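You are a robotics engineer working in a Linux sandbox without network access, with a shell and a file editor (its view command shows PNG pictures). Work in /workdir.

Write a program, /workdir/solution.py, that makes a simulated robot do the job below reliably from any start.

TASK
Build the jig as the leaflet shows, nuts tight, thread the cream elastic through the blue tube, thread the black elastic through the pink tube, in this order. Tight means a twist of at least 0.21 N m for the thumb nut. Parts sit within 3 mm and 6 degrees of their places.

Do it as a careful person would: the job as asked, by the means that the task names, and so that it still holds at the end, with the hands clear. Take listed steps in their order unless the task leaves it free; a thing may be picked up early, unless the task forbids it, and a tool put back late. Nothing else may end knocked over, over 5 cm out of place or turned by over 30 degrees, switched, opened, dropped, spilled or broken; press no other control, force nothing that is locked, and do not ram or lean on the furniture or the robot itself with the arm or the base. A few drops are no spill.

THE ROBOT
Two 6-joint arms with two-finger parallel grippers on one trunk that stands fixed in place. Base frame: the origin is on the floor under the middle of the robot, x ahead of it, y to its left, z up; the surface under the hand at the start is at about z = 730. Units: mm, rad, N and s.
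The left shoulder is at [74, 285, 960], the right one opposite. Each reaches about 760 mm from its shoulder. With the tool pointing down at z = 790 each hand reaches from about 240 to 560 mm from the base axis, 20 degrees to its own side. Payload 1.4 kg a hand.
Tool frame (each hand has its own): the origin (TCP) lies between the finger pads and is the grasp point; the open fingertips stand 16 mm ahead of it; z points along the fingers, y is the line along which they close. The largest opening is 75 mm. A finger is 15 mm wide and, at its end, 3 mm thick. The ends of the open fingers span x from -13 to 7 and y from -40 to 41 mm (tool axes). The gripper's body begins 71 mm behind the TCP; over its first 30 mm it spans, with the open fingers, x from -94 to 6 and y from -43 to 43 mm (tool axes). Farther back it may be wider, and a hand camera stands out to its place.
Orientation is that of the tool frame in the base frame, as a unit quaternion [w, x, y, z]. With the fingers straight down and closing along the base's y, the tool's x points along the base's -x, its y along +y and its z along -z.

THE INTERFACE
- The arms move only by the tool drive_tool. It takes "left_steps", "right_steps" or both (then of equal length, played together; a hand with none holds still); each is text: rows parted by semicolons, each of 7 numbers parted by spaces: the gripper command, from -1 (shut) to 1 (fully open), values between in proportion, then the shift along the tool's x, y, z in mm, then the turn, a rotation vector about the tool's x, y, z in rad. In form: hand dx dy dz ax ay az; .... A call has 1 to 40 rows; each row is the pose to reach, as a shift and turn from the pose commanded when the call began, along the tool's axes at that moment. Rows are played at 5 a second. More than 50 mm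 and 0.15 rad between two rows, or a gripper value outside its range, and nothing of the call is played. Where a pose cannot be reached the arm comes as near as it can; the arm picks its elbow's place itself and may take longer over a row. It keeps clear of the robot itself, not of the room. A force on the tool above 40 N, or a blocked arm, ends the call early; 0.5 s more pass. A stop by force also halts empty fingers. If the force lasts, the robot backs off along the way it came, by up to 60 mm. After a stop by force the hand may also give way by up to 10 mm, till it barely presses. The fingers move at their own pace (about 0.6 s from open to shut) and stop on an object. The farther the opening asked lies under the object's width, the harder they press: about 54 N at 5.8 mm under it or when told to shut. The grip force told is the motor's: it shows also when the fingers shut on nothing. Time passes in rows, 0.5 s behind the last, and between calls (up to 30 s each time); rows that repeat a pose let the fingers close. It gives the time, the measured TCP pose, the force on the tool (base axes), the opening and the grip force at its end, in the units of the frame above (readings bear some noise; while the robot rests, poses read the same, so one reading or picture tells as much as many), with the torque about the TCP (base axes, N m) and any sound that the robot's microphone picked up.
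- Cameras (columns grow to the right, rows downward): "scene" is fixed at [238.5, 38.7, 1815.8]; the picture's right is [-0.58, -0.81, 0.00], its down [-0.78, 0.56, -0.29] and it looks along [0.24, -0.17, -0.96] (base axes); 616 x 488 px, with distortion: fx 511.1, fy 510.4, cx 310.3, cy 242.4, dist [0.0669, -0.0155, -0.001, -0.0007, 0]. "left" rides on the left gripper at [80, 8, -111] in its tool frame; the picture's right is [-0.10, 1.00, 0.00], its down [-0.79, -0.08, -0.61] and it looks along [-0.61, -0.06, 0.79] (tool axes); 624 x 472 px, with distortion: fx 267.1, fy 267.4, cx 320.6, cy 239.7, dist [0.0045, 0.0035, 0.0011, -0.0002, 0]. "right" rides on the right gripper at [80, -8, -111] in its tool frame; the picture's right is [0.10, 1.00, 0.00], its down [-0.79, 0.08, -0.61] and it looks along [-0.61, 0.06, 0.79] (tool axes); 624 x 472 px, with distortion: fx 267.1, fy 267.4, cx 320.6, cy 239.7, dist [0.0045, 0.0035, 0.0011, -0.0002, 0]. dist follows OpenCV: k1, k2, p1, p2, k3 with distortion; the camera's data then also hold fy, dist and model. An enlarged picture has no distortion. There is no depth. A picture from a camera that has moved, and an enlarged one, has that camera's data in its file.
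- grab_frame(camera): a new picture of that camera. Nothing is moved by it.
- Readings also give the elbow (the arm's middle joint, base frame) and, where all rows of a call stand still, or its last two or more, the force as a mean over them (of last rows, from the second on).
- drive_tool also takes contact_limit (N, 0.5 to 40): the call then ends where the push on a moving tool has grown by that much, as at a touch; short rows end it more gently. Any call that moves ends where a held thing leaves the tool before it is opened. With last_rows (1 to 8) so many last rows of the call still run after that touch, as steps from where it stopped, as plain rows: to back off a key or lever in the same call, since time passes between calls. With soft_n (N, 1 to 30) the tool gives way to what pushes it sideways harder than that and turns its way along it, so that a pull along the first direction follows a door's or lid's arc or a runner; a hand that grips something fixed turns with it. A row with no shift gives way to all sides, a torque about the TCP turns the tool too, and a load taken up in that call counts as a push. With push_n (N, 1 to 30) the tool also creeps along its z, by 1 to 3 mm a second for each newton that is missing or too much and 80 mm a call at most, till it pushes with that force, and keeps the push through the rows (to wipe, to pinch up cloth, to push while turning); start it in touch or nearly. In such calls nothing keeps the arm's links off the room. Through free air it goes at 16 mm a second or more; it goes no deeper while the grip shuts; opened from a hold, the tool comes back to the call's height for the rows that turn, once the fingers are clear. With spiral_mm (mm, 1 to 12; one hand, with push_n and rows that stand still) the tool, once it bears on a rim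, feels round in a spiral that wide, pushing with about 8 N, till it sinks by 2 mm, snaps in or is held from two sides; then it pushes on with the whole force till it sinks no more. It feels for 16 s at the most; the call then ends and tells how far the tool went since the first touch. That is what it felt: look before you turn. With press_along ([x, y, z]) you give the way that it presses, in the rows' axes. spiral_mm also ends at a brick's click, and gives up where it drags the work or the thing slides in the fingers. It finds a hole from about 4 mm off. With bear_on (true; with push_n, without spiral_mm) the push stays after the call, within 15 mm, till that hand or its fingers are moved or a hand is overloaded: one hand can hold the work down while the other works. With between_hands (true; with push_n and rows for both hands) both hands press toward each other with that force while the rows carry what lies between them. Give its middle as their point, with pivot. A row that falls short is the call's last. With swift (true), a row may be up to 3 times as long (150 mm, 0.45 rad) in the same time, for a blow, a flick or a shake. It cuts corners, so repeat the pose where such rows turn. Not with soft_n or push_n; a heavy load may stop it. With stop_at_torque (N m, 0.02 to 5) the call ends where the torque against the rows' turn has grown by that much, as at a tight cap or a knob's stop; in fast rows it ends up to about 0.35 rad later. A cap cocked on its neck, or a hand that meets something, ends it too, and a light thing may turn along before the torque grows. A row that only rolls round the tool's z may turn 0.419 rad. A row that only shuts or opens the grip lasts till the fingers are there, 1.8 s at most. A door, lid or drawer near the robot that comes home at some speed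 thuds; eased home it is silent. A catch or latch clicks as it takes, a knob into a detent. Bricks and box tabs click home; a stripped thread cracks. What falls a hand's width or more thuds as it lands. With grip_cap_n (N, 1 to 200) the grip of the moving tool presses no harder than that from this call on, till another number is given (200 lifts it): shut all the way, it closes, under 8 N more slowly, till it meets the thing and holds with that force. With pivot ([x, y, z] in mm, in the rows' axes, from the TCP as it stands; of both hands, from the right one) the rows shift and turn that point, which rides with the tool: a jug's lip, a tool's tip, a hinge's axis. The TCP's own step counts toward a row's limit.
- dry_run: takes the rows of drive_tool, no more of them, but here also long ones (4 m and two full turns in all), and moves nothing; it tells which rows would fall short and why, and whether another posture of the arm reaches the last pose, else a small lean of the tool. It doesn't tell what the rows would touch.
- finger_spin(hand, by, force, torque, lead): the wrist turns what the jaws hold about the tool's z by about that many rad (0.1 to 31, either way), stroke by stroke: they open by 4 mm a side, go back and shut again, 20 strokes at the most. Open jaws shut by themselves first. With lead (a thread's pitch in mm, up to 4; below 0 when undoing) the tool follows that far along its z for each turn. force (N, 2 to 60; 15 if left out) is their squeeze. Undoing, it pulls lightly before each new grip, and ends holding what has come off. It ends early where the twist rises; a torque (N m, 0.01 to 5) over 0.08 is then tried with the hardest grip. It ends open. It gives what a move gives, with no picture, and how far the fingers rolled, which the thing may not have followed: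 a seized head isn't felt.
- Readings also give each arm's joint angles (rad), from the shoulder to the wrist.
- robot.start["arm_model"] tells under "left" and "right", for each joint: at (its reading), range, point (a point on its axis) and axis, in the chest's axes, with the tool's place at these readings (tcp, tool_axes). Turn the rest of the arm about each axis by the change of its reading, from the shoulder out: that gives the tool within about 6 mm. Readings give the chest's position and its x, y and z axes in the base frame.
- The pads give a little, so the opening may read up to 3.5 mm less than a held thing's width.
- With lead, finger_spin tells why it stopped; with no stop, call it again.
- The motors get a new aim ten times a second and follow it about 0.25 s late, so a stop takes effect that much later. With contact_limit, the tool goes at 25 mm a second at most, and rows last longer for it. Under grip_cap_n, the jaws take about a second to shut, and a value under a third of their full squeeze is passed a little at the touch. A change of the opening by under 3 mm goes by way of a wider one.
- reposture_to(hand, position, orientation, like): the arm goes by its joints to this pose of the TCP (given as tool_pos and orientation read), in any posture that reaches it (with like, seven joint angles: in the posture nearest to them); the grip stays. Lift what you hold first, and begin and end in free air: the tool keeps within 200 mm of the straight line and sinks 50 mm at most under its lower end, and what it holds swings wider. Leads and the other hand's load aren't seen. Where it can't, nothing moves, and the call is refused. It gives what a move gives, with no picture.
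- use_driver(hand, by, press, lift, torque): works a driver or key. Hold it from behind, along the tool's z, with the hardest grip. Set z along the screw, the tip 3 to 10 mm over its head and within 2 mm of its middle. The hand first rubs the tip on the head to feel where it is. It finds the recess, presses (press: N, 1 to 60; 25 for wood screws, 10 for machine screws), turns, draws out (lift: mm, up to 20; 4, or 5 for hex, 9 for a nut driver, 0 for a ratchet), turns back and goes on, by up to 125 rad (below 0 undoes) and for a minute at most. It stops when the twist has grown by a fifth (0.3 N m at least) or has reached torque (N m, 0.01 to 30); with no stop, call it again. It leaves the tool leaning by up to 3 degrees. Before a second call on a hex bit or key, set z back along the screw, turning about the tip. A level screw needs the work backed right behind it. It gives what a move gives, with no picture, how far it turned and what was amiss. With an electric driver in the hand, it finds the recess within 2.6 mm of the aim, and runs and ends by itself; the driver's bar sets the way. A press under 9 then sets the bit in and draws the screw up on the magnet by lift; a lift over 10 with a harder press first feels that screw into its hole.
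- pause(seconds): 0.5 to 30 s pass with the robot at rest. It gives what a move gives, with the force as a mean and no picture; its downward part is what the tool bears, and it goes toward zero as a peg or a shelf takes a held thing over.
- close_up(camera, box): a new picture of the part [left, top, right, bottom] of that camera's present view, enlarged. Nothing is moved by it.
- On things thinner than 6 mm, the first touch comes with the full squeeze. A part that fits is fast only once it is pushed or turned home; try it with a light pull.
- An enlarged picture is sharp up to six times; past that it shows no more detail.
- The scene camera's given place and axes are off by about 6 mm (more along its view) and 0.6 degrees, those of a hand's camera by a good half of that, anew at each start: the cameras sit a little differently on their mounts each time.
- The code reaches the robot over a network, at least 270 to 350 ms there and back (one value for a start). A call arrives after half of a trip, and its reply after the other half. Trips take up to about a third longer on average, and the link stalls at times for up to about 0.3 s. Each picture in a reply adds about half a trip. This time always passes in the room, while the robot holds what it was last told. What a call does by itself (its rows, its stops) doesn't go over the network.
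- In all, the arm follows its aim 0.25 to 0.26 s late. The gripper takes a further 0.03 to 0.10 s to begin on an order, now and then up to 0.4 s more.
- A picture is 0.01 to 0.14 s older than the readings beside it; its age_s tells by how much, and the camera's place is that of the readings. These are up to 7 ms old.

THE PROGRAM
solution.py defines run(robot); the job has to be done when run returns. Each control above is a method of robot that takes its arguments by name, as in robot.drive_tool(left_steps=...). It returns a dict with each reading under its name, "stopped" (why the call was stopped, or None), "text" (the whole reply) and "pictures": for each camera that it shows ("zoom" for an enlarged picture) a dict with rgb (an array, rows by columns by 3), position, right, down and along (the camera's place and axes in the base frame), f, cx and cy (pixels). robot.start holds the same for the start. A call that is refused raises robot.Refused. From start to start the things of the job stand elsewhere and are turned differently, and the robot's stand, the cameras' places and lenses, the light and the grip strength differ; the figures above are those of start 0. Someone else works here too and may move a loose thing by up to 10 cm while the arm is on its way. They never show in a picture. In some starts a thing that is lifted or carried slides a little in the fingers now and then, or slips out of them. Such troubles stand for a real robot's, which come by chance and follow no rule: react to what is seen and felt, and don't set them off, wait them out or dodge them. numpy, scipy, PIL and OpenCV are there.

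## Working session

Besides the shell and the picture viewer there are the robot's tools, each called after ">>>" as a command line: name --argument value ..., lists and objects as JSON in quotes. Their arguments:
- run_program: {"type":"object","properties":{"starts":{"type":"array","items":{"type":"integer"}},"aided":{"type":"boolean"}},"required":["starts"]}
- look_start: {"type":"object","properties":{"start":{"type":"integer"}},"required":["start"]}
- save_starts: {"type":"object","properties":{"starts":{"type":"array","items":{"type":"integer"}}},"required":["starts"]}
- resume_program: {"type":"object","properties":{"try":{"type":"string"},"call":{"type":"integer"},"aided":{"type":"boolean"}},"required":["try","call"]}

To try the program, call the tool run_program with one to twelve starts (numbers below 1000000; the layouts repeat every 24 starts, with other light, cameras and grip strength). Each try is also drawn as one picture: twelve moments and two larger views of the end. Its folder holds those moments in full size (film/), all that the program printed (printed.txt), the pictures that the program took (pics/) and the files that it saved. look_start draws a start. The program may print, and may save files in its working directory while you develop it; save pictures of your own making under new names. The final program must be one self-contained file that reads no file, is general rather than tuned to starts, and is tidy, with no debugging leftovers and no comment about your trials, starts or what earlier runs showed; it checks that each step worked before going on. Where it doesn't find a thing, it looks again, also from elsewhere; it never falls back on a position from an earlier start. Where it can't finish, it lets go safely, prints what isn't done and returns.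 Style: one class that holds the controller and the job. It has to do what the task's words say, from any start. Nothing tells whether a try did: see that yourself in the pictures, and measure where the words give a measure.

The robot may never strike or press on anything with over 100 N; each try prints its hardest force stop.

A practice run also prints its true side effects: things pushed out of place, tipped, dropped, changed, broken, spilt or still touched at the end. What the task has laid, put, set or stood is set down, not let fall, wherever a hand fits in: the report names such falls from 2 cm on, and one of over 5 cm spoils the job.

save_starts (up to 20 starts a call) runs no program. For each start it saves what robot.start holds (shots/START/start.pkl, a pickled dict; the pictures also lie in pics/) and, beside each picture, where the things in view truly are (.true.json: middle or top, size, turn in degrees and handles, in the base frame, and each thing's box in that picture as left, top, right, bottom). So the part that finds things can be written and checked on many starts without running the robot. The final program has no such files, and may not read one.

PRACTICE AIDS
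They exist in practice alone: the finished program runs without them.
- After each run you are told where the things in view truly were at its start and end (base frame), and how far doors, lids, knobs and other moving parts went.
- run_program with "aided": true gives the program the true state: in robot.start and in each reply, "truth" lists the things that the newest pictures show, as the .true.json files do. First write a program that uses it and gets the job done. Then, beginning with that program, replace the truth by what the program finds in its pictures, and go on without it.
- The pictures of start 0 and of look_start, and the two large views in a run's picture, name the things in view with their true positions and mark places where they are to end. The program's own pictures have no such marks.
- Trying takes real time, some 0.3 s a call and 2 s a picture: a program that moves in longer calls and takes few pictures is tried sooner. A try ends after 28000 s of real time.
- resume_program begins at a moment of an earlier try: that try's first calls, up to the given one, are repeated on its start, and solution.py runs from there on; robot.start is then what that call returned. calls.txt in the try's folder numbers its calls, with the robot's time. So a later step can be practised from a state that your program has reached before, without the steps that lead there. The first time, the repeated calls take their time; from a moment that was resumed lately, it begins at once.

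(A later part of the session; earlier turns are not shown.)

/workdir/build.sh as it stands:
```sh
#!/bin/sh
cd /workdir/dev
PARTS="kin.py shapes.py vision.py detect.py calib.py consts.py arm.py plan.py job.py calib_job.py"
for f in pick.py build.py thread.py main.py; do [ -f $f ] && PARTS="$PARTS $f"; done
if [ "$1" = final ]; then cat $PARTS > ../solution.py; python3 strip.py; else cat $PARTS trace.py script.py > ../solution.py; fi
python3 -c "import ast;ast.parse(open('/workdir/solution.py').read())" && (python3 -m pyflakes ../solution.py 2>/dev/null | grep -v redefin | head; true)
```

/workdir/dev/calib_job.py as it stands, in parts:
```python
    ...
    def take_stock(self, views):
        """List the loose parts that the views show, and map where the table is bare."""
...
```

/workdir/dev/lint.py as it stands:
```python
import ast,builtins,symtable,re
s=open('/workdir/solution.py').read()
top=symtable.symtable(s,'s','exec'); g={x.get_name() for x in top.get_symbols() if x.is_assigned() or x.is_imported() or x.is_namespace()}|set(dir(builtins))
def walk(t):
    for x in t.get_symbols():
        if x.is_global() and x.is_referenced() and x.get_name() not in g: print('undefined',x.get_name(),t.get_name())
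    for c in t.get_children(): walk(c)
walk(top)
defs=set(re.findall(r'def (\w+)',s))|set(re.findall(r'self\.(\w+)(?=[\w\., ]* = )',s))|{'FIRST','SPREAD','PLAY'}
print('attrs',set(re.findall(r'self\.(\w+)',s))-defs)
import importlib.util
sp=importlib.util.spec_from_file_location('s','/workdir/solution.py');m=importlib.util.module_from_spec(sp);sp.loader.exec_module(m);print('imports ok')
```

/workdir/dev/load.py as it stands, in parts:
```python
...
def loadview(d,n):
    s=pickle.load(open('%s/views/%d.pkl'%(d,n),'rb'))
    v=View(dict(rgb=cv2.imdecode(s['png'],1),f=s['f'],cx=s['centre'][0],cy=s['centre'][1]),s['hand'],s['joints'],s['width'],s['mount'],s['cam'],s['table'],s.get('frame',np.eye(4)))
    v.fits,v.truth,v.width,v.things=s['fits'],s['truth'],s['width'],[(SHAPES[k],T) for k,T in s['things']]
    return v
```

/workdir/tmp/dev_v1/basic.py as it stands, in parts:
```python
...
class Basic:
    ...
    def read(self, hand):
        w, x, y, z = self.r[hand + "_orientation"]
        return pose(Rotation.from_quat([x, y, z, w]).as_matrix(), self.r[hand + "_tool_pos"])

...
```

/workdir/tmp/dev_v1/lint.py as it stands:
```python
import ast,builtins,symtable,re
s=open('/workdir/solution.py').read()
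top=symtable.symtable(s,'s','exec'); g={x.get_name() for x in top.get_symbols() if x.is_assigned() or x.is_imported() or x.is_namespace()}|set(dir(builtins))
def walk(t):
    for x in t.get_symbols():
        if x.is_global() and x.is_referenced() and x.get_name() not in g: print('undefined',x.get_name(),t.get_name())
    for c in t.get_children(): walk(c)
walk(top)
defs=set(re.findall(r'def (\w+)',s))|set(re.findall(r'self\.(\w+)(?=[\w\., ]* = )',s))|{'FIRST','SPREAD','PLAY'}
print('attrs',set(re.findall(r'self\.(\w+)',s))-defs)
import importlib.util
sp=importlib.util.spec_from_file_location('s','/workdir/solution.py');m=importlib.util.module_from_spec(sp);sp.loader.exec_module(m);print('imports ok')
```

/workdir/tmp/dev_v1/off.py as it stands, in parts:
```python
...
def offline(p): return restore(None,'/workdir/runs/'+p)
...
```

```bash
cd /workdir/dev; cat thread.py
```

```text
    # ------------------------------------------------------------ taking a bodkin

    def spot_bodkin(self, hand, kind, area):
        """Look that area of the table over for a bodkin. Gives it as a part, roughly placed."""
        for attempt in range(3):
            views, found = self.scan(hand, area, *SCAN_SHIFTS[attempt]), []
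            for view in views:
                spots = view.on_level(np.argwhere(view.own >= 0)[:, ::-1], TABLE + 5).reshape(*view.own.shape, 3)
                region = view.within(spots, (220, 720), (-670, 370))
                streak = find_streak(view, kind, region, view.cam[2, 3] - TABLE + 30)
                if streak is not None:
                    tip, rear = sorted(view.on_level(streak[0], TABLE + 5), key=lambda p: p @ self.frame[:3, 1])
                    T = pose(rz(azimuth(tip - rear)), (tip + rear) / 2)
                    found.append((abs(np.linalg.norm(tip - rear) - 150), T))
            short, T = min(found, key=lambda f: f[0], default=(np.inf, None))
            if short < (25, 60, 110)[attempt]:
                self.parts = [p for p in self.parts if p.kind != kind] + [Part(kind, T)]
                self.map_table(views, area)
                return self.parts[-1]
        raise Trouble("the " + NAMES[kind] + " wasn't found")

    def blank_nuts(self, view, frame):
        for nut in self.of_kind("nut"):
            view.own |= view.silhouette(nut.shape, inv(frame) @ nut.T, 4)

    def streak_of(self, view, part, T, leeway, frame=np.eye(4)):
        """The bodkin's streak near T, in a view that is posed in that frame."""
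        if part.kind == "yellow":
            self.blank_nuts(view, frame)
        depths = apply(inv(view.cam) @ T, [[75, 0, 0], [-75, 0, 0]])[:, 2]
        return find_streak(view, part.kind, view.silhouette(part.shape, T, leeway), np.maximum(depths, 80))

    def measure_bodkin(self, hand, part):
        """Fix a lying bodkin's pose from aside and from above. Gives the last view, or None."""
        sightings, ahead, others = [], 0.5, self.things(part)
        for steep in (0.7, 1.35):
            sides = [azimuth(part.T[:3, 0]) + s * np.pi / 2 for s in (-1, 1)]
            toward = min(sides, key=lambda a: heading(a) @ heading(bearing(hand, part.T[:3, 3])[0]))
            self.viewpoint(hand, apply(part.T, [[-75, 0, 0], [75, 0, 0]]), 230, toward, steep)
            view = self.look(hand, apply(part.T, part.shape.corners), 45)
            streak = self.streak_of(view, part, part.T, 45)
            if streak is None:
                return None
            sightings.append((view, streak[0]))
            part.T, misfit = fit_bodkin(sightings, part.T, [30, 30, 8, 0.1, 0.4], 0, others, 1.5)
            ahead += tip_ahead(view, part.kind, part.T, streak)
            say("bodkin", part.T, np.degrees([azimuth(part.T[:3, 0]), part.T[2, 0]]), "misfit", misfit, "slimmer", ahead)
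        low = -75 * np.sign(part.T[2, 0])
        heights = apply(part.T, [[low, 0, 0], [-low, 0, 0]])[:, 2] - TABLE
        if heights[0] < 8.5:
            flat = heights[1] < 10.5
            T = pose(rz(azimuth(part.T[:3, 0])), part.T[:3, 3]) if flat else part.T
            T = moved(T, (TABLE + 2.5 - apply(T, [low, 0, 0])[2]) * UP)
            part.T = fit_bodkin(sightings, T, [30, 30, 0.01, 1e-4 if flat else 0.1, 0.4], low, others, 1.5)[0]
        if ahead < 0:
            part.T = part.T @ pose(rz(np.pi))
        return view if misfit < 4 else None

    def bodkin_grasp(self, hand, part, view, places, tilts, turns=(0.0,)):
        """The best way to pinch the bodkin with the fingertips' corners, at one of these places along it and
        with the camera toward its rear, turned by one of turns: tool pose and opening, or None."""
        T, points, ranked = part.T, self.obstacles(hand, part), []
        pitch, wood, bare = np.arcsin(T[2, 0]), view.colour("wood"), view.colour("table")
        for place, place_cost in places:
            touch = apply(T, [place, 0, 0])
            touch[2] = max(TABLE - 1.5, touch[2] - 8.5)
            for turn in turns:
                skew = abs(wrap(turn, np.pi))
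                for opening in np.array([26, 17]) + 25 * skew:
                    for tilt in tilts:
                        R = hand_frame(azimuth(T[:3, 0]) + np.pi + turn,
                                       np.clip(tilt - pitch * np.cos(turn), -0.85, 0.3))
                        G = pose(R, touch - R @ [7 * (tilt < -0.1), 0, 16])
                        reach = min(self.slack(hand, moved(G, z * UP)) for z in (0, 45))
                        if reach < 0.06:
                            continue
                        feet = np.array([touch + x * heading(azimuth(R[:, 0])) + s * y * R[:, 1]
                                         for x in np.arange(-13, 12, 3.0) for s in (-1, 1)
                                         for y in np.arange(opening / 2 - 2, opening / 2 + 9, 2.0)])
                        uv = view.project(np.column_stack([feet[:, :2], np.full(len(feet), TABLE + 8)]))
                        blocked = (view.at(wood, uv) > 0.5).mean() * (touch[2] < TABLE + 14)
                        cost = place_cost + 100 * blocked + 12 * (view.at(bare, uv) < 0.3).mean() + 4 * skew
                        if blocked < 0.05:
                            cost += (opening < 20) - 20 * min(reach, self.leeway(hand, G), 0.25)
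                            ranked.append((cost, G, opening))
        for _, G, opening in sorted(ranked, key=lambda r: r[0]):
            if min(self.clearance(hand, moved(G, z * UP), points, opening, TABLE - 20) for z in (0, 20, 40)) > 4:
                return G, opening
        return None

    def pinch(self, hand, part, grasp):
        """Take the bodkin up, once a look from over the grasp shows it still there. Out of a pipe it is drawn back."""
        G, self.opening[hand] = grasp
        before = part.T
        self.travel(hand, moved(G, 42 * UP), hold=3)
        view = self.look(hand, apply(part.T, part.shape.corners), 15)
        streak = self.streak_of(view, part, part.T, 14)
        if streak is None:
            return False
        part.T, misfit = fit_bodkin([(view, streak[0])], part.T, [3, 6, 0.5, 0.002, 0.05], -75, self.things(part), 1.5)
        say("pinch", untwist(inv(before) @ part.T) * [1, 1, 1, 57, 57, 57], "misfit", misfit)
        if misfit > 5 or gap(before, part.T)[0] > 12:
            return False
        G = pose(G[:3, :3], np.r_[apply(part.T @ inv(before), G[:3, 3])[:2], G[2, 3]])
        tips = [apply(inv(self.lane(y)) @ part.T, [75, 0, 0]) for y in (-LANE_Y, LANE_Y)]
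        depth = max(tip[0] + 58 if np.hypot(*tip[1:]) < 18 else 0 for tip in tips)
        return self.close_on(hand, part, G, -depth * part.T[:3, 0] if depth > 0 else 30 * UP)

    def handy_spot(self, hand, part):
        """A bare spot near by for the held bodkin, turned as far as may be to how the left hand takes it. Or None."""
        points, ranked = self.obstacles(hand), []
        low = apply(inv(self.in_hand[hand]), [0, 0, 16])[2]
        for x in range(300, 680, 20):
            for y in range(-40, 220, 20):
                spot = apply(self.frame, [x, y, TABLE + max(2.5, -low)])
                for yaw in np.radians(np.arange(-180, 180, 20)) if 290 < spot[0] < 530 else ():
                    T = pose(rz(yaw), spot)
                    line = apply(T, [(s, 0, 0) for s in range(-90, 80, 15)])
                    room, askew = min(self.room_at(line).min(), 30), max(abs(wrap(yaw + np.radians(70))) - 0.55, 0)
                    if room >= 15:
                        cost = 0.1 * gap(T, part.T)[0] + 10 * gap(T, part.T)[1] - room
                        cost += 15 * sum(gap(T, earlier)[0] < 40 for earlier in self.laid)
                        if askew:
                            cost += 40 + 30 * askew + 0.3 * max(bearing(hand, T[:3, 3])[1] - 420, 0)
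                        ranked.append((cost, askew, T, line))
        for _, askew, T, line in sorted(ranked, key=lambda r: r[0]):
            G, again = T @ inv(self.in_hand[hand]), T @ pose(hand_frame(np.pi, -0.75), [-70, 0, 15])
            if (min(self.slack(hand, G), self.slack(hand, moved(G, 40 * UP))) > 0.06
                    and (askew or self.slack(hand, again) > 0.25) and self.spare(line, part).min() > 25
                    and self.clearance(hand, G, points, 30, TABLE - 20) > 8):
                self.laid.append(T)
                return T
        return None

    def take_bodkin(self, kind, tilt):
        """Take the bodkin by its rear end with the left hand, so that it lies level when the hand has that tilt."""
        hand = "left"
        if self.held[hand]:
            self.put_down(hand)
        part = (self.of_kind(kind) or [None])[0]
        for _ in range(10):
            part = part or self.spot_bodkin(hand, kind, "bodkins")
            view = self.measure_bodkin(hand, part)
            if view is None:
                part = None
                continue
            grasp = self.bodkin_grasp(hand, part, view, [(-63, 0), (-66, 1), (-60, 1)], [tilt], (0, -0.15, 0.15))
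            if grasp is not None:
                if self.pinch(hand, part, grasp):
                    return part
                continue
            turns = [a + b for a in (0, np.pi) for b in (0, -0.3, 0.3, -0.6, 0.6, -0.9, 0.9)]
            grasp = self.bodkin_grasp(hand, part, view, [(x, abs(x + 20) / 40) for x in range(-65, 56, 15)],
                                      [0, -0.3, -0.6, -0.85, 0.3], turns)
            if grasp is None:
                if not self.rake(hand, part):
                    raise Trouble("the " + NAMES[kind] + " can't be reached")
                part = None
            elif self.pinch(hand, part, grasp):
                self.put_down(hand)
        raise Trouble("the " + NAMES[kind] + " couldn't be taken up")

    # ------------------------------------------------------------ threading

    def lane(self, y):
        """The middle of a pipe, with x along it the way that the bodkin goes."""
        B = self.cal.base()
        return B @ pose(rz(exit_side(B)), [0, y, AXIS_Z])

    def lane_view(self, hand, y, points, steep=None):
        """That camera's view of the jig and these points, posed in the lane's axes by the base itself.
        Without steep, from where the hand is."""
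        L = self.lane(y)
        points = np.vstack([apply(self.cal.base(), SHAPES["base"].corners), apply(L, points)])
        if steep is not None:
            along, across = apply(inv(L), points)[:, 0], apply(inv(L), self.cal.base()[:3, 3])[1]
            target = apply(L, [(along.min() + along.max()) / 2, across, -15])
            toward = azimuth(self.cal.base()[:3, 0]) + robot_side(self.cal.base())
            self.viewpoint(hand, target, max(250, np.ptp(along)), toward, steep)
        view = self.look(hand, points, 22)
        base = self.base_in(view, 0.3)
        if base is None:
            self.look_at_base(hand)
            raise Trouble("the jig wasn't seen where it had been")
        view.cam = inv(base @ inv(self.cal.base()) @ self.lane(y)) @ view.cam
        return view

    def watch_bodkin(self, hand, part, y, guess, spread, steeps, ends):
        """The bodkin's pose in the lane's axes, by its tip or by both ends, or None where it isn't seen."""
        jig = [(self.jig(), inv(self.lane(y)) @ self.cal.base())]
        shown = [[85, 0, 0], [-85 if ends > 1 or guess[0, 3] > 0 else -15, 0, 0]]
        sightings = []
        for steep in steeps:
            view = self.lane_view(hand, y, apply(guess, shown), steep)
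            ahead = guess @ pose(None, [40 * (0 < guess[0, 3] < 60), 0, 0])
            streak = self.streak_of(view, part, ahead, 4 * spread[1] + 4, self.lane(y))
            if streak is None:
                return None
            sightings.append((view, streak[0]))
        T, misfit = fit_bodkin(sightings, guess, spread, 60, jig, 0.5, ends)
        say("watch", apply(T, [75, 0, 0]), np.degrees([azimuth(T[:3, 0]), T[2, 0]]), "was", apply(guess, [75, 0, 0]), "misfit", misfit)
        return T if misfit < 3 else None

    def aim_bodkin(self, part, y):
        """Bring the held bodkin onto the pipe's axis, its tip just short of the mouth, guided by the right camera."""
        hand = "left"
        self.travel(hand, self.lane(y) @ pose(None, [-150, 0, 8]) @ inv(self.in_hand[hand]))
        wanted, spread, steeps = pose(None, [-130, 0, 0]), [8, 6, 8, 0.08, 0.04], (1.3, 0.55)
        for _ in range(5):
            self.check_hold(hand)
            guess = inv(self.lane(y)) @ self.tool(hand) @ self.in_hand[hand]
            seen = self.watch_bodkin("right", part, y, guess, spread, steeps, 1)
            if seen is None and len(steeps) > 1:
                break
            if seen is not None:
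                self.in_hand[hand] = inv(self.tool(hand)) @ self.lane(y) @ seen
                off = np.linalg.norm(apply(seen, [[75, 0, 0], [0, 0, 0]])[:, 1:], axis=1)
                if off[0] < 3 and off[1] < 4:
                    return
            if seen is None or len(steeps) == 1 and gap(seen, guess)[0] > 4:
                spread, steeps = [8, 6, 8, 0.08, 0.04], (1.3, 0.55)
                continue
            G = self.lane(y) @ wanted @ inv(self.in_hand[hand])
            self.line(hand, G, step=10, hold=3)
            axis, point = self.lane(y)[:3, 0], apply(self.in_hand[hand], [50, 0, 0])
            self.settle(hand, G, point=point, weights=np.eye(3) - 0.8 * np.outer(axis, axis))
            spread, steeps = [3, 2, 3, 0.03, 0.01], (None,)
        raise Trouble("the " + NAMES[part.kind] + " couldn't be aimed at the pipe")

    def push_bodkin(self, y):
        """Push the aimed bodkin along the pipe. Where it catches, it is drawn back: False."""
        hand = "left"
        L, points = self.lane(y), self.obstacles(hand)
        start = (inv(L) @ self.tool(hand) @ self.in_hand[hand])[0, 3]
        way = [L @ pose(None, [x, 0, -1.5]) @ inv(self.in_hand[hand]) for x in np.arange(start, 12, 2.0)]
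        way = [G for G in way if hand_distance(apply(inv(G), points), self.width(hand)).min() > 2]
        first = [way[1], way[1]]
        for leg in np.array_split(way, 5):
            done, first = self.follow(hand, first + list(leg[::-4][::-1]), hold=3), []
            self.check_hold(hand)
            short = (leg[-1][:3, 3] - self.tool(hand)[:3, 3]) @ L[:3, 0]
            say("pushed", inv(L) @ self.tool(hand) @ self.in_hand[hand], "short", short, np.array(self.reply["left_contact_force"]))
            if not done or short > 9:
                self.line(hand, moved(way[0], -15 * L[:3, 0]))
                return False
        return True

    def feed(self, kind, y):
        """Push the bodkin into the pipe with the left hand till its tip stands out at the far end."""
        hand = "left"
        self.park("right")
        tilt = max((-0.68, -0.62, -0.74, -0.8), key=lambda t: min(
            0.25, *(self.slack(hand, self.lane(y) @ pose(hand_frame(np.pi, t), [x, 0, 10])) for x in (-225, -60))))
        part = self.take_bodkin(kind, tilt)
        for _ in range(3):
            self.aim_bodkin(part, y)
            self.park("right", 0.1, 290, 960)
            if self.push_bodkin(y):
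                self.nod(hand, 4)
                self.let_go(hand, 22, 45 * UP - 45 * self.lane(y)[:3, 0])
                return self.fed.add(kind)
        raise Trouble("the " + NAMES[kind] + " didn't go into the pipe")

    def drawing_grasps(self, hand, part, y):
        """Ways to take a bodkin that stands out of the pipe at y; it costs where a pull would end short."""
        seen, grasps = inv(self.lane(y)) @ part.T, []
        along = self.lane(y) if seen[0, 3] < 80 else part.T
        for farther in (0, 3, 6, 9, 20):
            place = max(57 - seen[0, 3], -20 if self.pull == LONG_PULL else -55) + farther
            for tilt in (0.1, 0, -0.1, -0.2, -0.35, -0.5) if place < 60 or not farther else ():
                R = hand_frame(azimuth(-along[:3, 0]), tilt - np.arcsin(along[2, 0]))
                G = pose(R, apply(part.T, [place, 0, 0]) - R @ [0, 0, 9])
                G = moved(G, max(TABLE + 15 - G[2, 3], 0) * UP)
                way = self.pull_way(hand, y, seen, inv(G) @ part.T)
                if len(way) > 2:
                    grasps.append((G, 23, 10 * abs(tilt) + 0.5 * farther + 0.3 * (DRAWN - way[-1][0, 3])))
        return grasps

    def pull_way(self, hand, y, seen, grip):
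        """The bodkin's poses in the lane's axes, out of the pipe and down on the table, as far as the arm reaches."""
        low = max(-apply(inv(grip), [0, 0, 16])[2], 0)
        way = [pose(None, [x, 0, -3]) for x in np.arange(seen[0, 3] + 8, 135, 14.0)]
        way += straight(way[-1] if way else seen, pose(None, [DRAWN, 0, low - AXIS_Z]), 12)
        reached = [self.slack(hand, self.lane(y) @ moved(T, 8 * UP) @ inv(grip)) > 0.04 for T in way]
        return way if all(reached) else [T for T in way[:reached.index(False)] if T[0, 3] < 95]

    def draw(self, part, y):
        """Take the bodkin where it stands out, draw the elastic through and lay the bodkin down."""
        hand = self.builder
        for steeps in ((1.2, 0.55), (1.2, 0.55), (1.2, 0.55), (1.35, 0.85)) * 2:
            guess = inv(self.lane(y)) @ part.T
            inside = guess[0, 3] < 40
            if inside:
                guess = pose(None, [guess[0, 3], 0, -7])
            spread = [20, 2, 1.5, 0.02, 0.02] if inside else [40, 10, 15, 0.25, 0.2]
            seen = self.watch_bodkin(hand, part, y, guess, spread, steeps, 1 if inside else 2)
            if inside and (seen is None or seen[0, 3] < -8):
                self.fed.remove(part.kind)
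                raise Trouble("the " + NAMES[part.kind] + " doesn't stand out of the pipe")
            if seen is None:
                part = self.spot_bodkin(hand, part.kind, "kit")
                continue
            part.T = self.lane(y) @ seen
            if seen[0, 3] > DRAWN - 25:
                return
            choice = self.best_grasp(hand, self.drawing_grasps(hand, part, y), self.obstacles(hand, part), 60)
            if choice is None or choice[0] < 1:
                raise Trouble("the " + NAMES[part.kind] + " can't be reached")
            _, G, self.opening[hand] = choice
            grip = inv(self.lane(y)) @ G
            self.travel(hand, moved(G, 60 * UP), hold=3)
            view = self.lane_view(hand, y, apply(seen, [[85, 0, 0]]))
            L = level(self.cal.camera(hand, view.joints) @ inv(view.cam), self.lane(y))
            part.T = L @ seen
            if self.close_on(hand, part, L @ grip, 2 * UP):
                way = self.pull_way(hand, y, seen, self.in_hand[hand])
                self.follow(hand, [L @ T @ inv(self.in_hand[hand]) for T in way], touching=True, hold=3)
                self.check_hold(hand)
                self.let_go(hand, 26, 60 * UP)
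        raise Trouble("the " + NAMES[part.kind] + " couldn't be drawn through")

    def thread(self, y):
        """Thread the elastic that belongs there through the lane at y, and see that it hangs out of both ends."""
        hand, other, kind = self.builder, OTHER[self.builder], THREADS[y]
        if not self.calibrated[other]:
            self.park(hand)
            self.calibrate(other)
            if other == "left":
                self.find_tips(other)
        if kind not in self.fed:
            self.feed(kind, y)
        self.park(other)
        self.draw(self.of_kind(kind)[0], y)
        mouths = [pose(rz(turn), 44 * heading(turn) - 2 * UP) for turn in (0, np.pi)]
        for steep in (1.3, 1.0, 0.7):
            view = self.lane_view(hand, y, [[-130, 0, -58], [130, 0, -58]], steep)
            self.blank_nuts(view, self.lane(y))
            say("strands", *[strand_across(view, kind, T, range(16, 46, 4), 0.65)[-3] for T in mouths])
            mouths = [T for T in mouths if strand_across(view, kind, T, range(16, 46, 4), 0.65)[-3] < 0.35]
            if not mouths:
                return
        raise Trouble("the elastic isn't seen at both ends of its pipe")
```

```bash
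cd /workdir; cat > tmp/c8.py <<'E'
exec(open('/workdir/dev/off.py').read())
import glob
for st in (113,108,109,110,112):
    d='/workdir/runs/040_start%d'%st
    f=sorted(glob.glob(d+'/state_*.pkl'),key=lambda s:int(s.split('_')[-1][:-4]))[0]
    job=offline(f.split('runs/')[1])
    views=[loadview(d,n) for n in range(4)]
    before=[(p.kind,p.T[:3,3].round()) for p in job.parts]
    t=time.time(); job.take_stock(views)
    print(st,f.split('/')[-1],round(time.time()-t,1))
    for (k,T),p in zip(before,job.parts): print('  ',k,T,p.kind,p.T[:3,3].round())
    print('  n',len(before),len(job.parts))
E
python3 tmp/c8.py; grep -i "bar" runs/040_start113/printed.txt | head -5; ls runs/040_start113 | head -30
```

```text
113 state_24.pkl 2.9
   blue [ 311. -397.  754.] blue [ 311. -397.  754.]
   pink [ 404. -193.  754.] pink [ 404. -194.  754.]
   pipe [ 502. -466.  774.] pipe [ 502. -466.  774.]
   pipe [ 487. -543.  774.] pipe [ 486. -543.  774.]
   bar [ 538. -391.  736.] bar [ 538. -391.  736.]
   bar [ 835. -156.  736.] bar [ 499. -621.  736.]
   nut [ 432. -399.  738.] nut [ 432. -399.  738.]
   nut [ 550. -306.  738.] nut [ 550. -307.  738.]
  n 8 8
108 state_24.pkl 3.0
   blue [ 359. -305.  754.] blue [ 358. -307.  754.]
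   pink [ 433. -158.  754.] pink [ 433. -159.  754.]
   pipe [ 598. -359.  774.] pipe [ 597. -361.  774.]
   pipe [ 495. -267.  774.] pipe [ 495. -269.  774.]
   bar [ 429. -601.  736.] bar [ 427. -601.  736.]
   bar [ 574. -601.  736.] bar [ 573. -601.  736.]
   nut [ 676. -252.  738.] nut [ 644. -411.  738.]
   nut [ 645. -409.  738.] nut [ 679. -251.  738.]
  n 8 8
109 state_24.pkl 2.8
   blue [ 724. -297.  754.] blue [ 725. -299.  754.]
   pink [ 458. -361.  754.] pink [ 458. -362.  754.]
   pipe [ 665. -458.  774.] pipe [ 665. -460.  774.]
   pipe [ 283. -406.  774.] pipe [ 282. -406.  774.]
   bar [ 381. -407.  736.] bar [ 381. -408.  736.]
   bar [ 540. -408.  736.] bar [ 540. -410.  736.]
   nut [ 410. -548.  738.] nut [ 409. -549.  738.]
   nut [ 517. -561.  738.] nut [ 517. -562.  738.]
  n 8 8
110 state_24.pkl 3.1
   blue [390. -81. 754.] blue [390. -81. 754.]
   pink [ 686. -479.  754.] pink [ 686. -479.  754.]
   pipe [ 574. -396.  774.] pipe [ 573. -396.  774.]
   pipe [ 705. -275.  774.] pipe [ 705. -275.  774.]
   bar [ 436. -375.  736.] bar [ 436. -375.  736.]
   bar [ 433. -547.  736.] bar [ 433. -547.  736.]
   nut [ 346. -349.  738.] nut [ 346. -349.  738.]
   nut [ 363. -179.  738.] nut [ 362. -179.  738.]
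  n 8 8
112 state_24.pkl 4.1
   blue [ 353. -204.  754.] blue [ 353. -204.  754.]
   pink [ 370. -400.  754.] pink [ 370. -400.  754.]
   pipe [ 652. -467.  774.] pipe [ 652. -468.  774.]
   pipe [ 662. -375.  774.] pipe [ 662. -375.  774.]
   bar [ 506. -436.  736.] bar [ 506. -436.  736.]
   bar [ 735. -350.  736.] bar [ 734. -324.  736.]
   nut [ 418. -326.  738.] nut [ 418. -326.  738.]
   nut [ 658. -274.  738.] nut [ 658. -274.  738.]
  n 8 8
calls.pkl
calls.txt
film
film.png
log.txt
pics
printed.txt
solution.py
state_124.pkl
state_126.pkl
state_157.pkl
state_190.pkl
state_24.pkl
state_47.pkl
state_74.pkl
state_93.pkl
state_95.pkl
views
```

```bash
cd /workdir; cat dev/final.py; sed -n 1,159p dev/trace.py; sed -n '/^def blobs/,/^def spot_base/p' dev/detect.py dev/vision.py
```

```text
"""final.py run: true errors of the parts at the end (aided runs), and the last torques felt"""
exec(open('/workdir/dev/load.py').read())
import re
for d in sorted(glob.glob('/workdir/runs/%s_*'%sys.argv[1])):
    ns=sorted(int(f.split('/')[-1][:-4]) for f in glob.glob(d+'/views/*.pkl'))
    for n in ns[::-1]:
        t=pickle.load(open('%s/views/%d.pkl'%(d,n),'rb'))['truth'] or []
        names=[x['name'] for x in t]
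        if 'jig base' in names and names.count('guide pipe')==2 and names.count('clamp bar')==2: break
    else: continue
    B=truthT([x for x in t if x['name']=='jig base'][0]); out=[]
    for x in t:
        if 'centre' not in x or 'yaw' not in x: continue
        p=apply(inv(B),np.array(x['centre'],float)); a=wrap(np.radians(x['yaw'])-azimuth(B[:3,0])+np.pi/4,np.pi/2)-np.pi/4
        a=(x['yaw']-np.degrees(azimuth(B[:3,0]))+45)%90-45
        k={'bunched blue tube':(0,-45,58),'bunched pink tube':(0,45,58),'guide pipe':(0,45*np.sign(p[1]),57.5),'clamp bar':(34.5*np.sign(p[0]),0,76),'thumb nut':(34.5*np.sign(p[0]),0,89.5)}.get(x['name'])
        if k: out.append('%s %.1f'%(x['name'].split()[-2 if 'tube' in x['name'] else -1],np.linalg.norm(p-k))+('/%.0f'%a if 'bar' in x['name'] else '(%.1f)'%p[0] if 'nut' not in x['name'] else ''))
    L=open(d+'/log.txt').read().split('\n'); felt=[]
    for i,l in enumerate(L):
        if 'stroke -> True' in l: felt.append(' '.join(x.split()[-1] for x in L[i-3:i]))
    print(d[-7:],', '.join(out),'|',felt)


# ================================================================ DEV ONLY
import weakref, gc, resource, pickle, sys, time, os, traceback, functools
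np.set_printoptions(precision=1, suppress=True, linewidth=200)
DEV = dict(stack=[], depth=0, calls=0, views=[], clock=0.0, job=None)


def brief(v):
    if isinstance(v, np.ndarray) and v.shape == (4, 4):
        return "[%.1f %.1f %.1f|z %.2f %.2f %.2f]" % (*v[:3, 3], *v[:3, 2])
    if isinstance(v, Part): return v.kind + "@%.0f,%.0f" % tuple(v.T[:2, 3])
    if isinstance(v, View): return "v%d" % v.n
    if isinstance(v, Fit): return "fit(%.2f n%d c%.2f %s)" % (v.score, v.count, v.cover, brief(v.T))
    if isinstance(v, (float, np.floating)): return "%.2f" % v
    if isinstance(v, np.ndarray): return str(v) if v.size <= 6 else "arr"
    if isinstance(v, (list, tuple)): return "(" + ",".join(brief(x) for x in v) + ")" if len(v) <= 4 else "list%d" % len(v)
    if callable(v): return "fn"
    return str(v)[:60]


def say(*a):
    print("%6.1f #%d" % (DEV["clock"], DEV["calls"]), " " * DEV["depth"], *[x if isinstance(x, str) else brief(x) for x in a])


class DevStop(BaseException): pass


class Spy:
    def __init__(self, robot):
        self.r, self.start, self.Refused = robot, robot.start, robot.Refused

    def __getattr__(self, name):
        def call(**kw):
            if DEV["clock"] > 2500: raise DevStop("dev time limit")
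            r = getattr(self.r, name)(**kw)
            if name not in ("close_up", "grab_frame"):
                with open("calls.pkl", "ab") as f: pickle.dump((name, kw, {k: v for k, v in r.items() if k not in ("pictures", "truth")}, DEV["stack"][-1:]), f)
            DEV["calls"] += 1
            DEV["clock"] = r.get("clock", DEV["clock"])
            if r.get("truth"): DEV["truth"] = r["truth"]
            odd = [l for l in r["text"].split("\n") if not l.startswith(("left_", "right_", "chest", "clock", "taken", "truth")) and "joints allow" not in l and "stops so far" not in l]
            if odd and name not in ("close_up", "dry_run"): say("  TEXT", name, " | ".join(odd)[:420])
            return r
        return call


QUIET = "pull_way drawing_grasps blank_nuts leeway bar_seat lane jig streak_of reading joints tool width play things obstacles clearance slack raised sweep route repose loads room_at spare check_hold follow resync grasps of_kind stranger held_at seated nod swing off_line nudge land persist attempt accept best_grasp reach_at on_table well_placed".split()


def traced(name, fn):
    @functools.wraps(fn)
    def inner(self, *a, **k):
        leaf = name in ("look", "line", "settle", "fingers", "base_in", "travel")
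        t0 = time.process_time()
        if not leaf: say(name, *a)
        DEV["depth"] += 1
        DEV["stack"].append(name)
        try:
            r = fn(self, *a, **k)
        except Trouble as e:
            DEV["depth"] -= 1
            say("!!", name, str(e)); raise
        except Exception as e:
            DEV["depth"] -= 1
            if not hasattr(e, "told"): e.told = 1; print("!! BUG", traceback.format_exc())
            raise
        finally:
            DEV["stack"].pop()
        DEV["depth"] -= 1
        if name == "look":
            r.n = DEV["count"] = DEV.get("count", -1) + 1; r.fits = []; DEV["views"].append(weakref.ref(r)); gc.collect(); r.call = DEV["calls"]; r.truth = DEV.get("truth"); r.width = self.width(a[0]); r.things = [(k, T.copy()) for sh, T in self.things() for k in SHAPES if SHAPES[k] is sh]
            say("look", a[0], r, "zoom %.1f" % (r.f / 267), "cpu %.1f" % (time.process_time() - t0))
        elif name in ("line", "travel", "settle"):
            now = self.tool(a[0])
            say(name, a[0], a[1], "off", now[:3, 3] - a[1][:3, 3], "%.1fdeg" % np.degrees(gap(now, a[1])[1]), "F", np.array(self.reply[a[0] + "_contact_force"]), "w", self.width(a[0]), "->", r, *(["cpu %.1f" % (time.process_time() - t0)] if name == "travel" else []))
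        elif name == "base_in":
            say(name, *a, "->", None if r is None else untwist(inv(self.cal.base()) @ r) * [1, 1, 1, 57, 57, 57], a[0].fits[-1][2] if a[0].fits else None, "cpu %.1f" % (time.process_time() - t0))
        elif leaf or r is not None:
            say(name, *(a if leaf else ()), "->", r)
        if name in CHECKPOINTS: checkpoint(self, name)
        return r
    return inner


CHECKPOINTS = ("survey", "set_base_right", "lay_tube", "slide_pipe", "fit_bar", "screw_nut", "thread")
_refine = refine


def refine(views, shape, T, *a, **k):
    f = _refine(views, shape, T, *a, **k)
    for v in views:
        if hasattr(v, "fits"): v.fits.append((([n for n in SHAPES if SHAPES[n] is shape] + ["base"])[0], inv(v.cam) @ f.T, f))
    return f


def checkpoint(job, name):
    state = {k: v for k, v in job.__dict__.items() if k not in ("robot", "reply") and not callable(v)}
    for p in job.parts: p.shape = None
    parts = list(job.parts)
    state["parts"] = [dict(p.__dict__) for p in parts]
    for p in job.parts: p.shape = SHAPES[p.kind]
    state["cal"] = job.cal.__dict__; state["held"] = {h: None for h in SIDE}
    state["reply"] = {k: v for k, v in job.reply.items() if k != "pictures"}
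    pickle.dump(state, open("state_%d.pkl" % (DEV["calls"] + DEV.get("first", 0)), "wb"))
    say("CHECKPOINT", name, DEV["calls"] + DEV.get("first", 0), "MB", resource.getrusage(0).ru_maxrss // 1024)


def restore(robot, path):
    job = Job.__new__(Job); state = pickle.load(open(path, "rb")); job.__dict__.update(state)
    job.__dict__.setdefault("calibrated", {"right": True, "left": False})
    job.robot = robot; job.cal = Calibration.__new__(Calibration); job.cal.__dict__.update(state["cal"])
    if len(job.cal.x) == 33:
        job.cal.x = np.r_[job.cal.x, 0, 0]; job.cal.P = np.pad(job.cal.P, (0, 2)); job.cal.P[33, 33] = job.cal.P[34, 34] = 25
        job.free = {"right": job.room > 0, "left": np.zeros(job.room.shape, bool)}; job.fixtures = {"right": job.fixtures, "left": np.zeros((0, 3))}; job.fed = set()
    job.parts = []; job.__dict__.setdefault("fed", set()); job.__dict__.setdefault("front_known", True); job.__dict__.setdefault("laid", []); job.__dict__.setdefault("rack", np.zeros(GRID.shape[:2], bool))
    for d in state["parts"]:
        p = Part(d["kind"], d["T"]); p.__dict__.update(d); p.shape = SHAPES[p.kind]; job.parts.append(p)
    if "frame" not in job.__dict__:
        job.frame, job.builder, job.pull = np.eye(4), "right", LONG_PULL
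        job.free = {"kit": job.free["right"], "bodkins": job.free["left"]}; job.fixtures = {"kit": job.fixtures["right"], "bodkins": job.fixtures["left"]}
    job.__dict__.setdefault("margin", 0.15)
    DEV["first"] = int(path.split("_")[-1][:-4])
    return job


def dump_view(v):
    if hasattr(v, "things"):
        os.makedirs("views", exist_ok=True)
        pickle.dump(dict(png=cv2.imencode(".png", v.rgb)[1], f=v.f, centre=v.centre, hand=v.hand, joints=v.joints, cam=getattr(v, "cam0", v.cam), mount=v.mount, table=v.table, frame=v.frame, width=v.width, truth=v.truth, things=v.things,
                         fits=[(k, T, f.score) for k, T, f in v.fits]), open("views/%d.pkl" % v.n, "wb"))


View.__del__ = dump_view


def dump():
    for v in DEV["views"]:
        if v() is not None and DEV.get("end"): dump_view(v())


for _n, _f in list(Job.__dict__.items()):
    if callable(_f) and not _n.startswith("_") and _n not in QUIET:
        setattr(Job, _n, traced(_n, _f))


def run(robot):
    sys.stdout = open("log.txt", "w", buffering=1)
    spy = Spy(robot)
    try:
        resumed = robot.start.get("clock", 1) > 0
        job = restore(spy, "/workdir/runs/" + RESUME) if resumed else Job(spy)
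        DEV["job"] = job
        script(job, resumed)
    except BaseException:
        print(traceback.format_exc())
    DEV["end"] = True; dump()
    if DEV["job"]:
        j = DEV["job"]; say("END cpu %.0f" % time.process_time(), *j.parts[:4]); say(*j.parts[4:]); say("base", j.cal.base(), np.degrees(j.cal.x[32]), "x", np.degrees(j.cal.x[:6]), j.cal.x[9:12])
def blobs(view, colour, least, known=()):
    """Masks of the patches of a colour that cover at least so many square mm, beside the known things."""
    mask = ((view.colour(colour) > 0.5) & (view.own == 0)).astype(np.uint8)
    mask = cv2.morphologyEx(mask, cv2.MORPH_CLOSE, np.ones((3, 3), np.uint8))
    for shape, T in known:
        mask &= ~view.silhouette(shape, T, 3)
    count, label, stats, middle = cv2.connectedComponentsWithStats(mask)
    for i in range(1, count):
        spot = view.on_level(middle[i], TABLE + 10)
        depth = apply(inv(view.cam), spot)[2]
        if view.within(spot, (120, 830), (-850, 850)) and stats[i, 4] * (depth / view.f) ** 2 > least:
            yield label == i, middle[i]


def long_axis(points):
    """Azimuth along which the points spread most."""
    v = np.linalg.eigh(np.cov(points[:, :2].T))[1][:, 1]
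    return np.arctan2(v[1], v[0])


def colour_match(view, kind, T, others=()):
    """How much more of the part's colour lies inside its outline than around it; the table's share there."""
    shape, free = SHAPES[kind], view.own == 0
    behind = np.zeros_like(free)
    for other, place in others:
        if other is SHAPES["base"]:
            behind |= view.silhouette(other, place, 2)
        elif np.linalg.norm(place[:3, 3] - T[:3, 3]) < 150:
            free = free & ~view.silhouette(other, place, 2)
    core = free & view.silhouette(shape, T, -1)
    rim = free & view.silhouette(shape, T, 9) & ~view.silhouette(shape, T, 4)
    if core.sum() < 10 or rim.sum() < 10:
        return np.nan, 0.0
    colour = view.colour(LOOKS[kind])
    return colour[core].mean() - colour[rim].mean(), np.maximum(view.colour("table"), behind)[rim].mean()


def spread_for(kind, T, place=8.0, height=0.7, turn=0.15, tilt=0.01):
    """Prior spread, in the part's own axes, of a part that rests on something level."""
    upright = np.abs(T[2, :3]) > 0.7
    spin = np.where(upright, turn, tilt)
    if kind not in ("bar", "red", "yellow"):
        spin[2] = 1e-3
    return np.r_[np.where(upright, height, place), spin]


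def find_loose(view, kind, others=()):
    """Fits, best first, of what may be a part of this kind resting on the table."""
    shape, found = SHAPES[kind], []
    alike = [thing for thing in others if kind == "bar" and thing[0] is SHAPES["pipe"]]
    for mask, middle in blobs(view, LOOKS[kind], 150, alike):
        axis = long_axis(view.on_level(np.argwhere(mask)[:, ::-1], TABLE + 10))
        tries = []
        for R, height in REST[kind]:
            turns = (0, 0.8, 1.6, 2.4) if R is LYING and kind != "pipe" else (0,)
            for turn in turns:
                T = pose(rz(axis + turn) @ R, view.on_level(middle, TABLE + height))
                drawn = view.silhouette(shape, T) & (view.own == 0)
                if (drawn & mask).sum() > 0.3 * (drawn | mask).sum():
                    tries.append((best_shift(view, shape, T, 14, others, keep_height=True)[1], R[2, 2] > 0.9))
        for T, usual in tries:
            fit = refine([view], shape, T, spread_for(kind, T), 4, others)
            colour, ground = colour_match(view, kind, fit.T, others)
            if fit.score > 0.35 and colour > 0.25 and ground > 0.6 and fit.cover > 0.45:
                fit.score = (fit.score + colour) / 2 - 0.1 * (not usual)
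                found.append(fit)
    return sorted(found, key=lambda f: -f.score)


def spot_base(view, shape, yaw, calibrated):
```

```bash
cd /workdir; cat > tmp/c9.py <<'E'
exec(open('/workdir/dev/off.py').read())
import glob
runs=sys.argv[1:]
key={'bunched blue tube':'blue','bunched pink tube':'pink','guide pipe':'pipe','clamp bar':'bar','thumb nut':'nut'}
for d in sorted(sum([glob.glob('/workdir/runs/%s_start*'%r) for r in runs],[])):
    fs=sorted(glob.glob(d+'/state_*.pkl'),key=lambda s:int(s.split('_')[-1][:-4]))
    if not fs: continue
    job=offline(fs[0].split('runs/')[1])
    try: views=[loadview(d,n) for n in range(4)]
    except Exception as e: print(d,e); continue
    truth=[]
    for n in range(4):
        for x in pickle.load(open('%s/views/%d.pkl'%(d,n),'rb'))['truth'] or []:
            if x['name'] in key and 'centre' in x and not any(np.linalg.norm(np.array(x['centre'])-c)<3 for k,c in truth): truth.append((key[x['name']],np.array(x['centre'],float)))
    def errs(parts): return [min([np.linalg.norm((p.T[:3,3]-c)[:2]) for k,c in truth if k==p.kind] or [999]) for p in parts]
    old=errs(job.parts)
    job.take_stock(views)
    new=errs(job.parts)
    print(d[-12:],len(truth),'old',len(old),np.round(old),'new',len(new),np.round(new),flush=True)
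E
(python3 tmp/c9.py 040 037 > tmp/c9a.txt 2>&1 &); python3 tmp/c9.py 033 032 > tmp/c9b.txt 2>&1; sleep 20; cat tmp/c9a.txt tmp/c9b.txt
```

```text
/037_start15 8 old 8 [ 5.  7. 10. 10.  7.  5.  4. 10.] new 8 [ 5.  7. 10. 11.  7.  3.  4. 10.]
/037_start39 8 old 8 [ 5.  8.  8. 10.  9.  3.  3. 10.] new 8 [ 5.  8.  8. 10.  9.  3.  3. 10.]
/037_start41 8 old 8 [3. 2. 4. 6. 3. 3. 4. 5.] new 8 [2. 2. 4. 6. 3. 6. 4. 5.]
/037_start45 8 old 8 [15. 16. 15. 15. 20. 21. 15. 21.] new 8 [15. 16. 14. 14. 20. 21. 15. 21.]
/037_start46 8 old 8 [16. 19. 18. 18. 18. 17. 19. 19.] new 8 [16. 19. 17. 18. 18. 17. 19. 18.]
/037_start57 8 old 8 [1. 1. 2. 1. 2. 1. 1. 1.] new 8 [1. 2. 2. 3. 3. 2. 1. 2.]
/037_start63 8 old 8 [ 6.  8. 10.  9.  7.  3.  4. 10.] new 8 [ 6.  8. 11.  9.  7.  3.  4. 10.]
/037_start65 8 old 8 [2. 1. 3. 4. 4. 8. 3. 0.] new 8 [2. 1. 3. 4. 4. 4. 2. 1.]
/037_start67 8 old 8 [ 6.  9.  8.  6. 11. 13. 11. 12.] new 8 [ 6.  9.  8.  5. 11. 12. 10. 12.]
/037_start69 8 old 8 [12. 14. 10. 12. 17. 18. 12. 18.] new 8 [11. 13. 10. 12. 17. 18. 12. 18.]
/037_start70 8 old 8 [16. 17. 13. 16. 17. 18. 15. 18.] new 8 [16. 17. 13. 16. 17. 18. 15. 18.]
/037_start87 8 old 8 [5. 7. 8. 8. 7. 4. 3. 8.] new 8 [6. 7. 8. 9. 7. 4. 3. 8.]
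040_start108 8 old 8 [6. 5. 8. 8. 6. 6. 6. 8.] new 8 [5. 4. 6. 6. 5. 4. 7. 8.]
040_start109 8 old 8 [11.  9.  9. 13.  9.  9. 11. 11.] new 8 [11. 10. 10. 13. 10. 10. 12. 12.]
040_start110 8 old 8 [5. 7. 7. 7. 7. 7. 8. 9.] new 8 [ 6.  7.  7.  7.  7.  7.  9. 10.]
040_start111 8 old 8 [ 6.  7.  9. 11.  8.  6.  4. 10.] new 8 [ 7.  8.  9.  9.  8.  6.  4. 10.]
040_start112 8 old 8 [17. 16. 10. 10. 17. 28. 17. 13.] new 8 [17. 16. 10. 10. 17. 12. 17. 13.]
040_start113 8 old 8 [  0.   2.   5.   6.   4. 383.   4.   4.] new 8 [0. 1. 4. 6. 4. 6. 3. 4.]
040_start114 8 old 8 [ 8.  6.  4.  7. 12.  8.  9.  4.] new 8 [ 8.  6.  7.  4. 12.  8. 10.  4.]
040_start115 8 old 8 [7. 8. 6. 9. 7. 8. 7. 6.] new 8 [6. 7. 5. 8. 6. 7. 8. 6.]
040_start116 8 old 8 [5. 4. 7. 5. 8. 6. 6. 5.] new 8 [5. 3. 7. 4. 7. 5. 8. 5.]
040_start117 8 old 8 [14. 17. 14. 12. 20. 21. 13. 21.] new 8 [14. 16. 12. 14. 20. 22. 13. 22.]
040_start118 8 old 8 [20. 19. 16. 18. 20. 19. 21. 17.] new 8 [20. 20. 17. 19. 20. 19. 22. 18.]
040_start119 8 old 8 [19. 19. 14. 18. 19. 20. 16. 16.] new 8 [19. 19. 14. 18. 19. 20. 16. 16.]
/032_start24 8 old 8 [13. 19. 13. 17. 17. 15. 12. 15.] new 8 [14. 19. 14. 18. 18. 16. 12. 16.]
/032_start25 8 old 8 [3. 3. 4. 4. 1. 5. 3. 3.] new 8 [3. 3. 4. 5. 1. 5. 4. 3.]
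/032_start26 8 old 8 [4. 5. 9. 1. 3. 5. 8. 7.] new 8 [4. 5. 9. 2. 3. 6. 8. 8.]
/032_start27 8 old 8 [22. 25. 30. 26. 24. 29. 24. 34.] new 8 [22. 26. 30. 26. 32. 30. 24. 34.]
/032_start28 8 old 8 [13. 17. 17. 14. 15. 15. 16. 10.] new 8 [13. 17. 17. 13. 13. 15. 15. 10.]
/032_start29 8 old 8 [10.  5.  6.  6.  7. 10. 10. 10.] new 8 [10.  6.  6.  6.  7. 10. 10. 10.]
/032_start30 8 old 8 [1. 3. 2. 1. 1. 1. 2. 4.] new 8 [1. 2. 2. 1. 1. 1. 3. 4.]
/032_start31 8 old 8 [ 8.  8.  8.  7.  7. 13.  4.  7.] new 8 [ 8.  8.  8.  7.  7. 11.  4. 13.]
/032_start32 8 old 8 [16. 15. 12. 15. 17. 15. 14. 17.] new 8 [15. 16. 12. 15. 17. 16. 14. 17.]
/032_start33 8 old 8 [4. 3. 3. 2. 2. 5. 4. 3.] new 8 [4. 3. 4. 2. 3. 5. 4. 3.]
/032_start34 8 old 8 [7. 7. 4. 4. 6. 5. 7. 9.] new 8 [7. 7. 5. 5. 7. 6. 7. 8.]
/032_start35 8 old 8 [ 9. 10.  9. 10. 10. 12.  8. 10.] new 8 [10. 10. 10. 14. 10. 13.  8. 10.]
/033_start32 8 old 8 [14. 14. 13. 16. 19. 19. 15. 15.] new 8 [13. 15. 13. 16. 19. 20. 15. 18.]
/033_start48 8 old 8 [14. 20. 14. 17. 18. 16. 15. 12.] new 8 [13. 21. 13. 17. 18. 17. 15. 13.]
/033_start49 8 old 8 [ 7.  7.  6.  5.  4. 11.  6.  6.] new 8 [6. 6. 5. 5. 3. 9. 5. 5.]
/033_start50 8 old 8 [2. 2. 1. 3. 2. 6. 6. 6.] new 8 [3. 3. 2. 6. 3. 7. 7. 6.]
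/033_start51 8 old 8 [22. 25. 26. 28. 28. 31. 24. 33.] new 8 [22. 26. 27. 29. 32. 30. 24. 34.]
/033_start52 8 old 8 [15. 18. 19. 15. 17. 16. 16. 18.] new 8 [15. 18. 19. 15. 17. 16. 16. 18.]
/033_start53 8 old 8 [5. 5. 4. 4. 5. 5. 7. 5.] new 8 [6. 5. 5. 5. 5. 6. 7. 5.]
/033_start54 8 old 8 [2. 4. 4. 3. 1. 2. 4. 6.] new 8 [2. 4. 4. 3. 1. 2. 4. 6.]
/033_start55 8 old 8 [ 9.  8.  8.  9.  8. 10.  7.  9.] new 8 [ 9.  8.  8.  9.  8. 12.  7. 13.]
/033_start57 8 old 8 [1. 2. 1. 2. 2. 1. 2. 4.] new 8 [2. 2. 2. 2. 3. 2. 2. 4.]
/033_start58 8 old 8 [ 7.  7.  6.  7.  9.  9. 11. 10.] new 8 [ 7.  8.  9.  7. 10. 10.  8. 11.]
/033_start59 8 old 8 [ 8.  8. 12. 14.  7. 11.  7. 11.] new 8 [ 8.  8.  8.  9.  7. 11.  7. 11.]
```

```bash
cd /workdir; ./build.sh final; python3 dev/lint.py; awk 'length>120' solution.py; cp solution.py tmp/final_v3.py; ./build.sh
```

```text
attrs set()
imports ok
```

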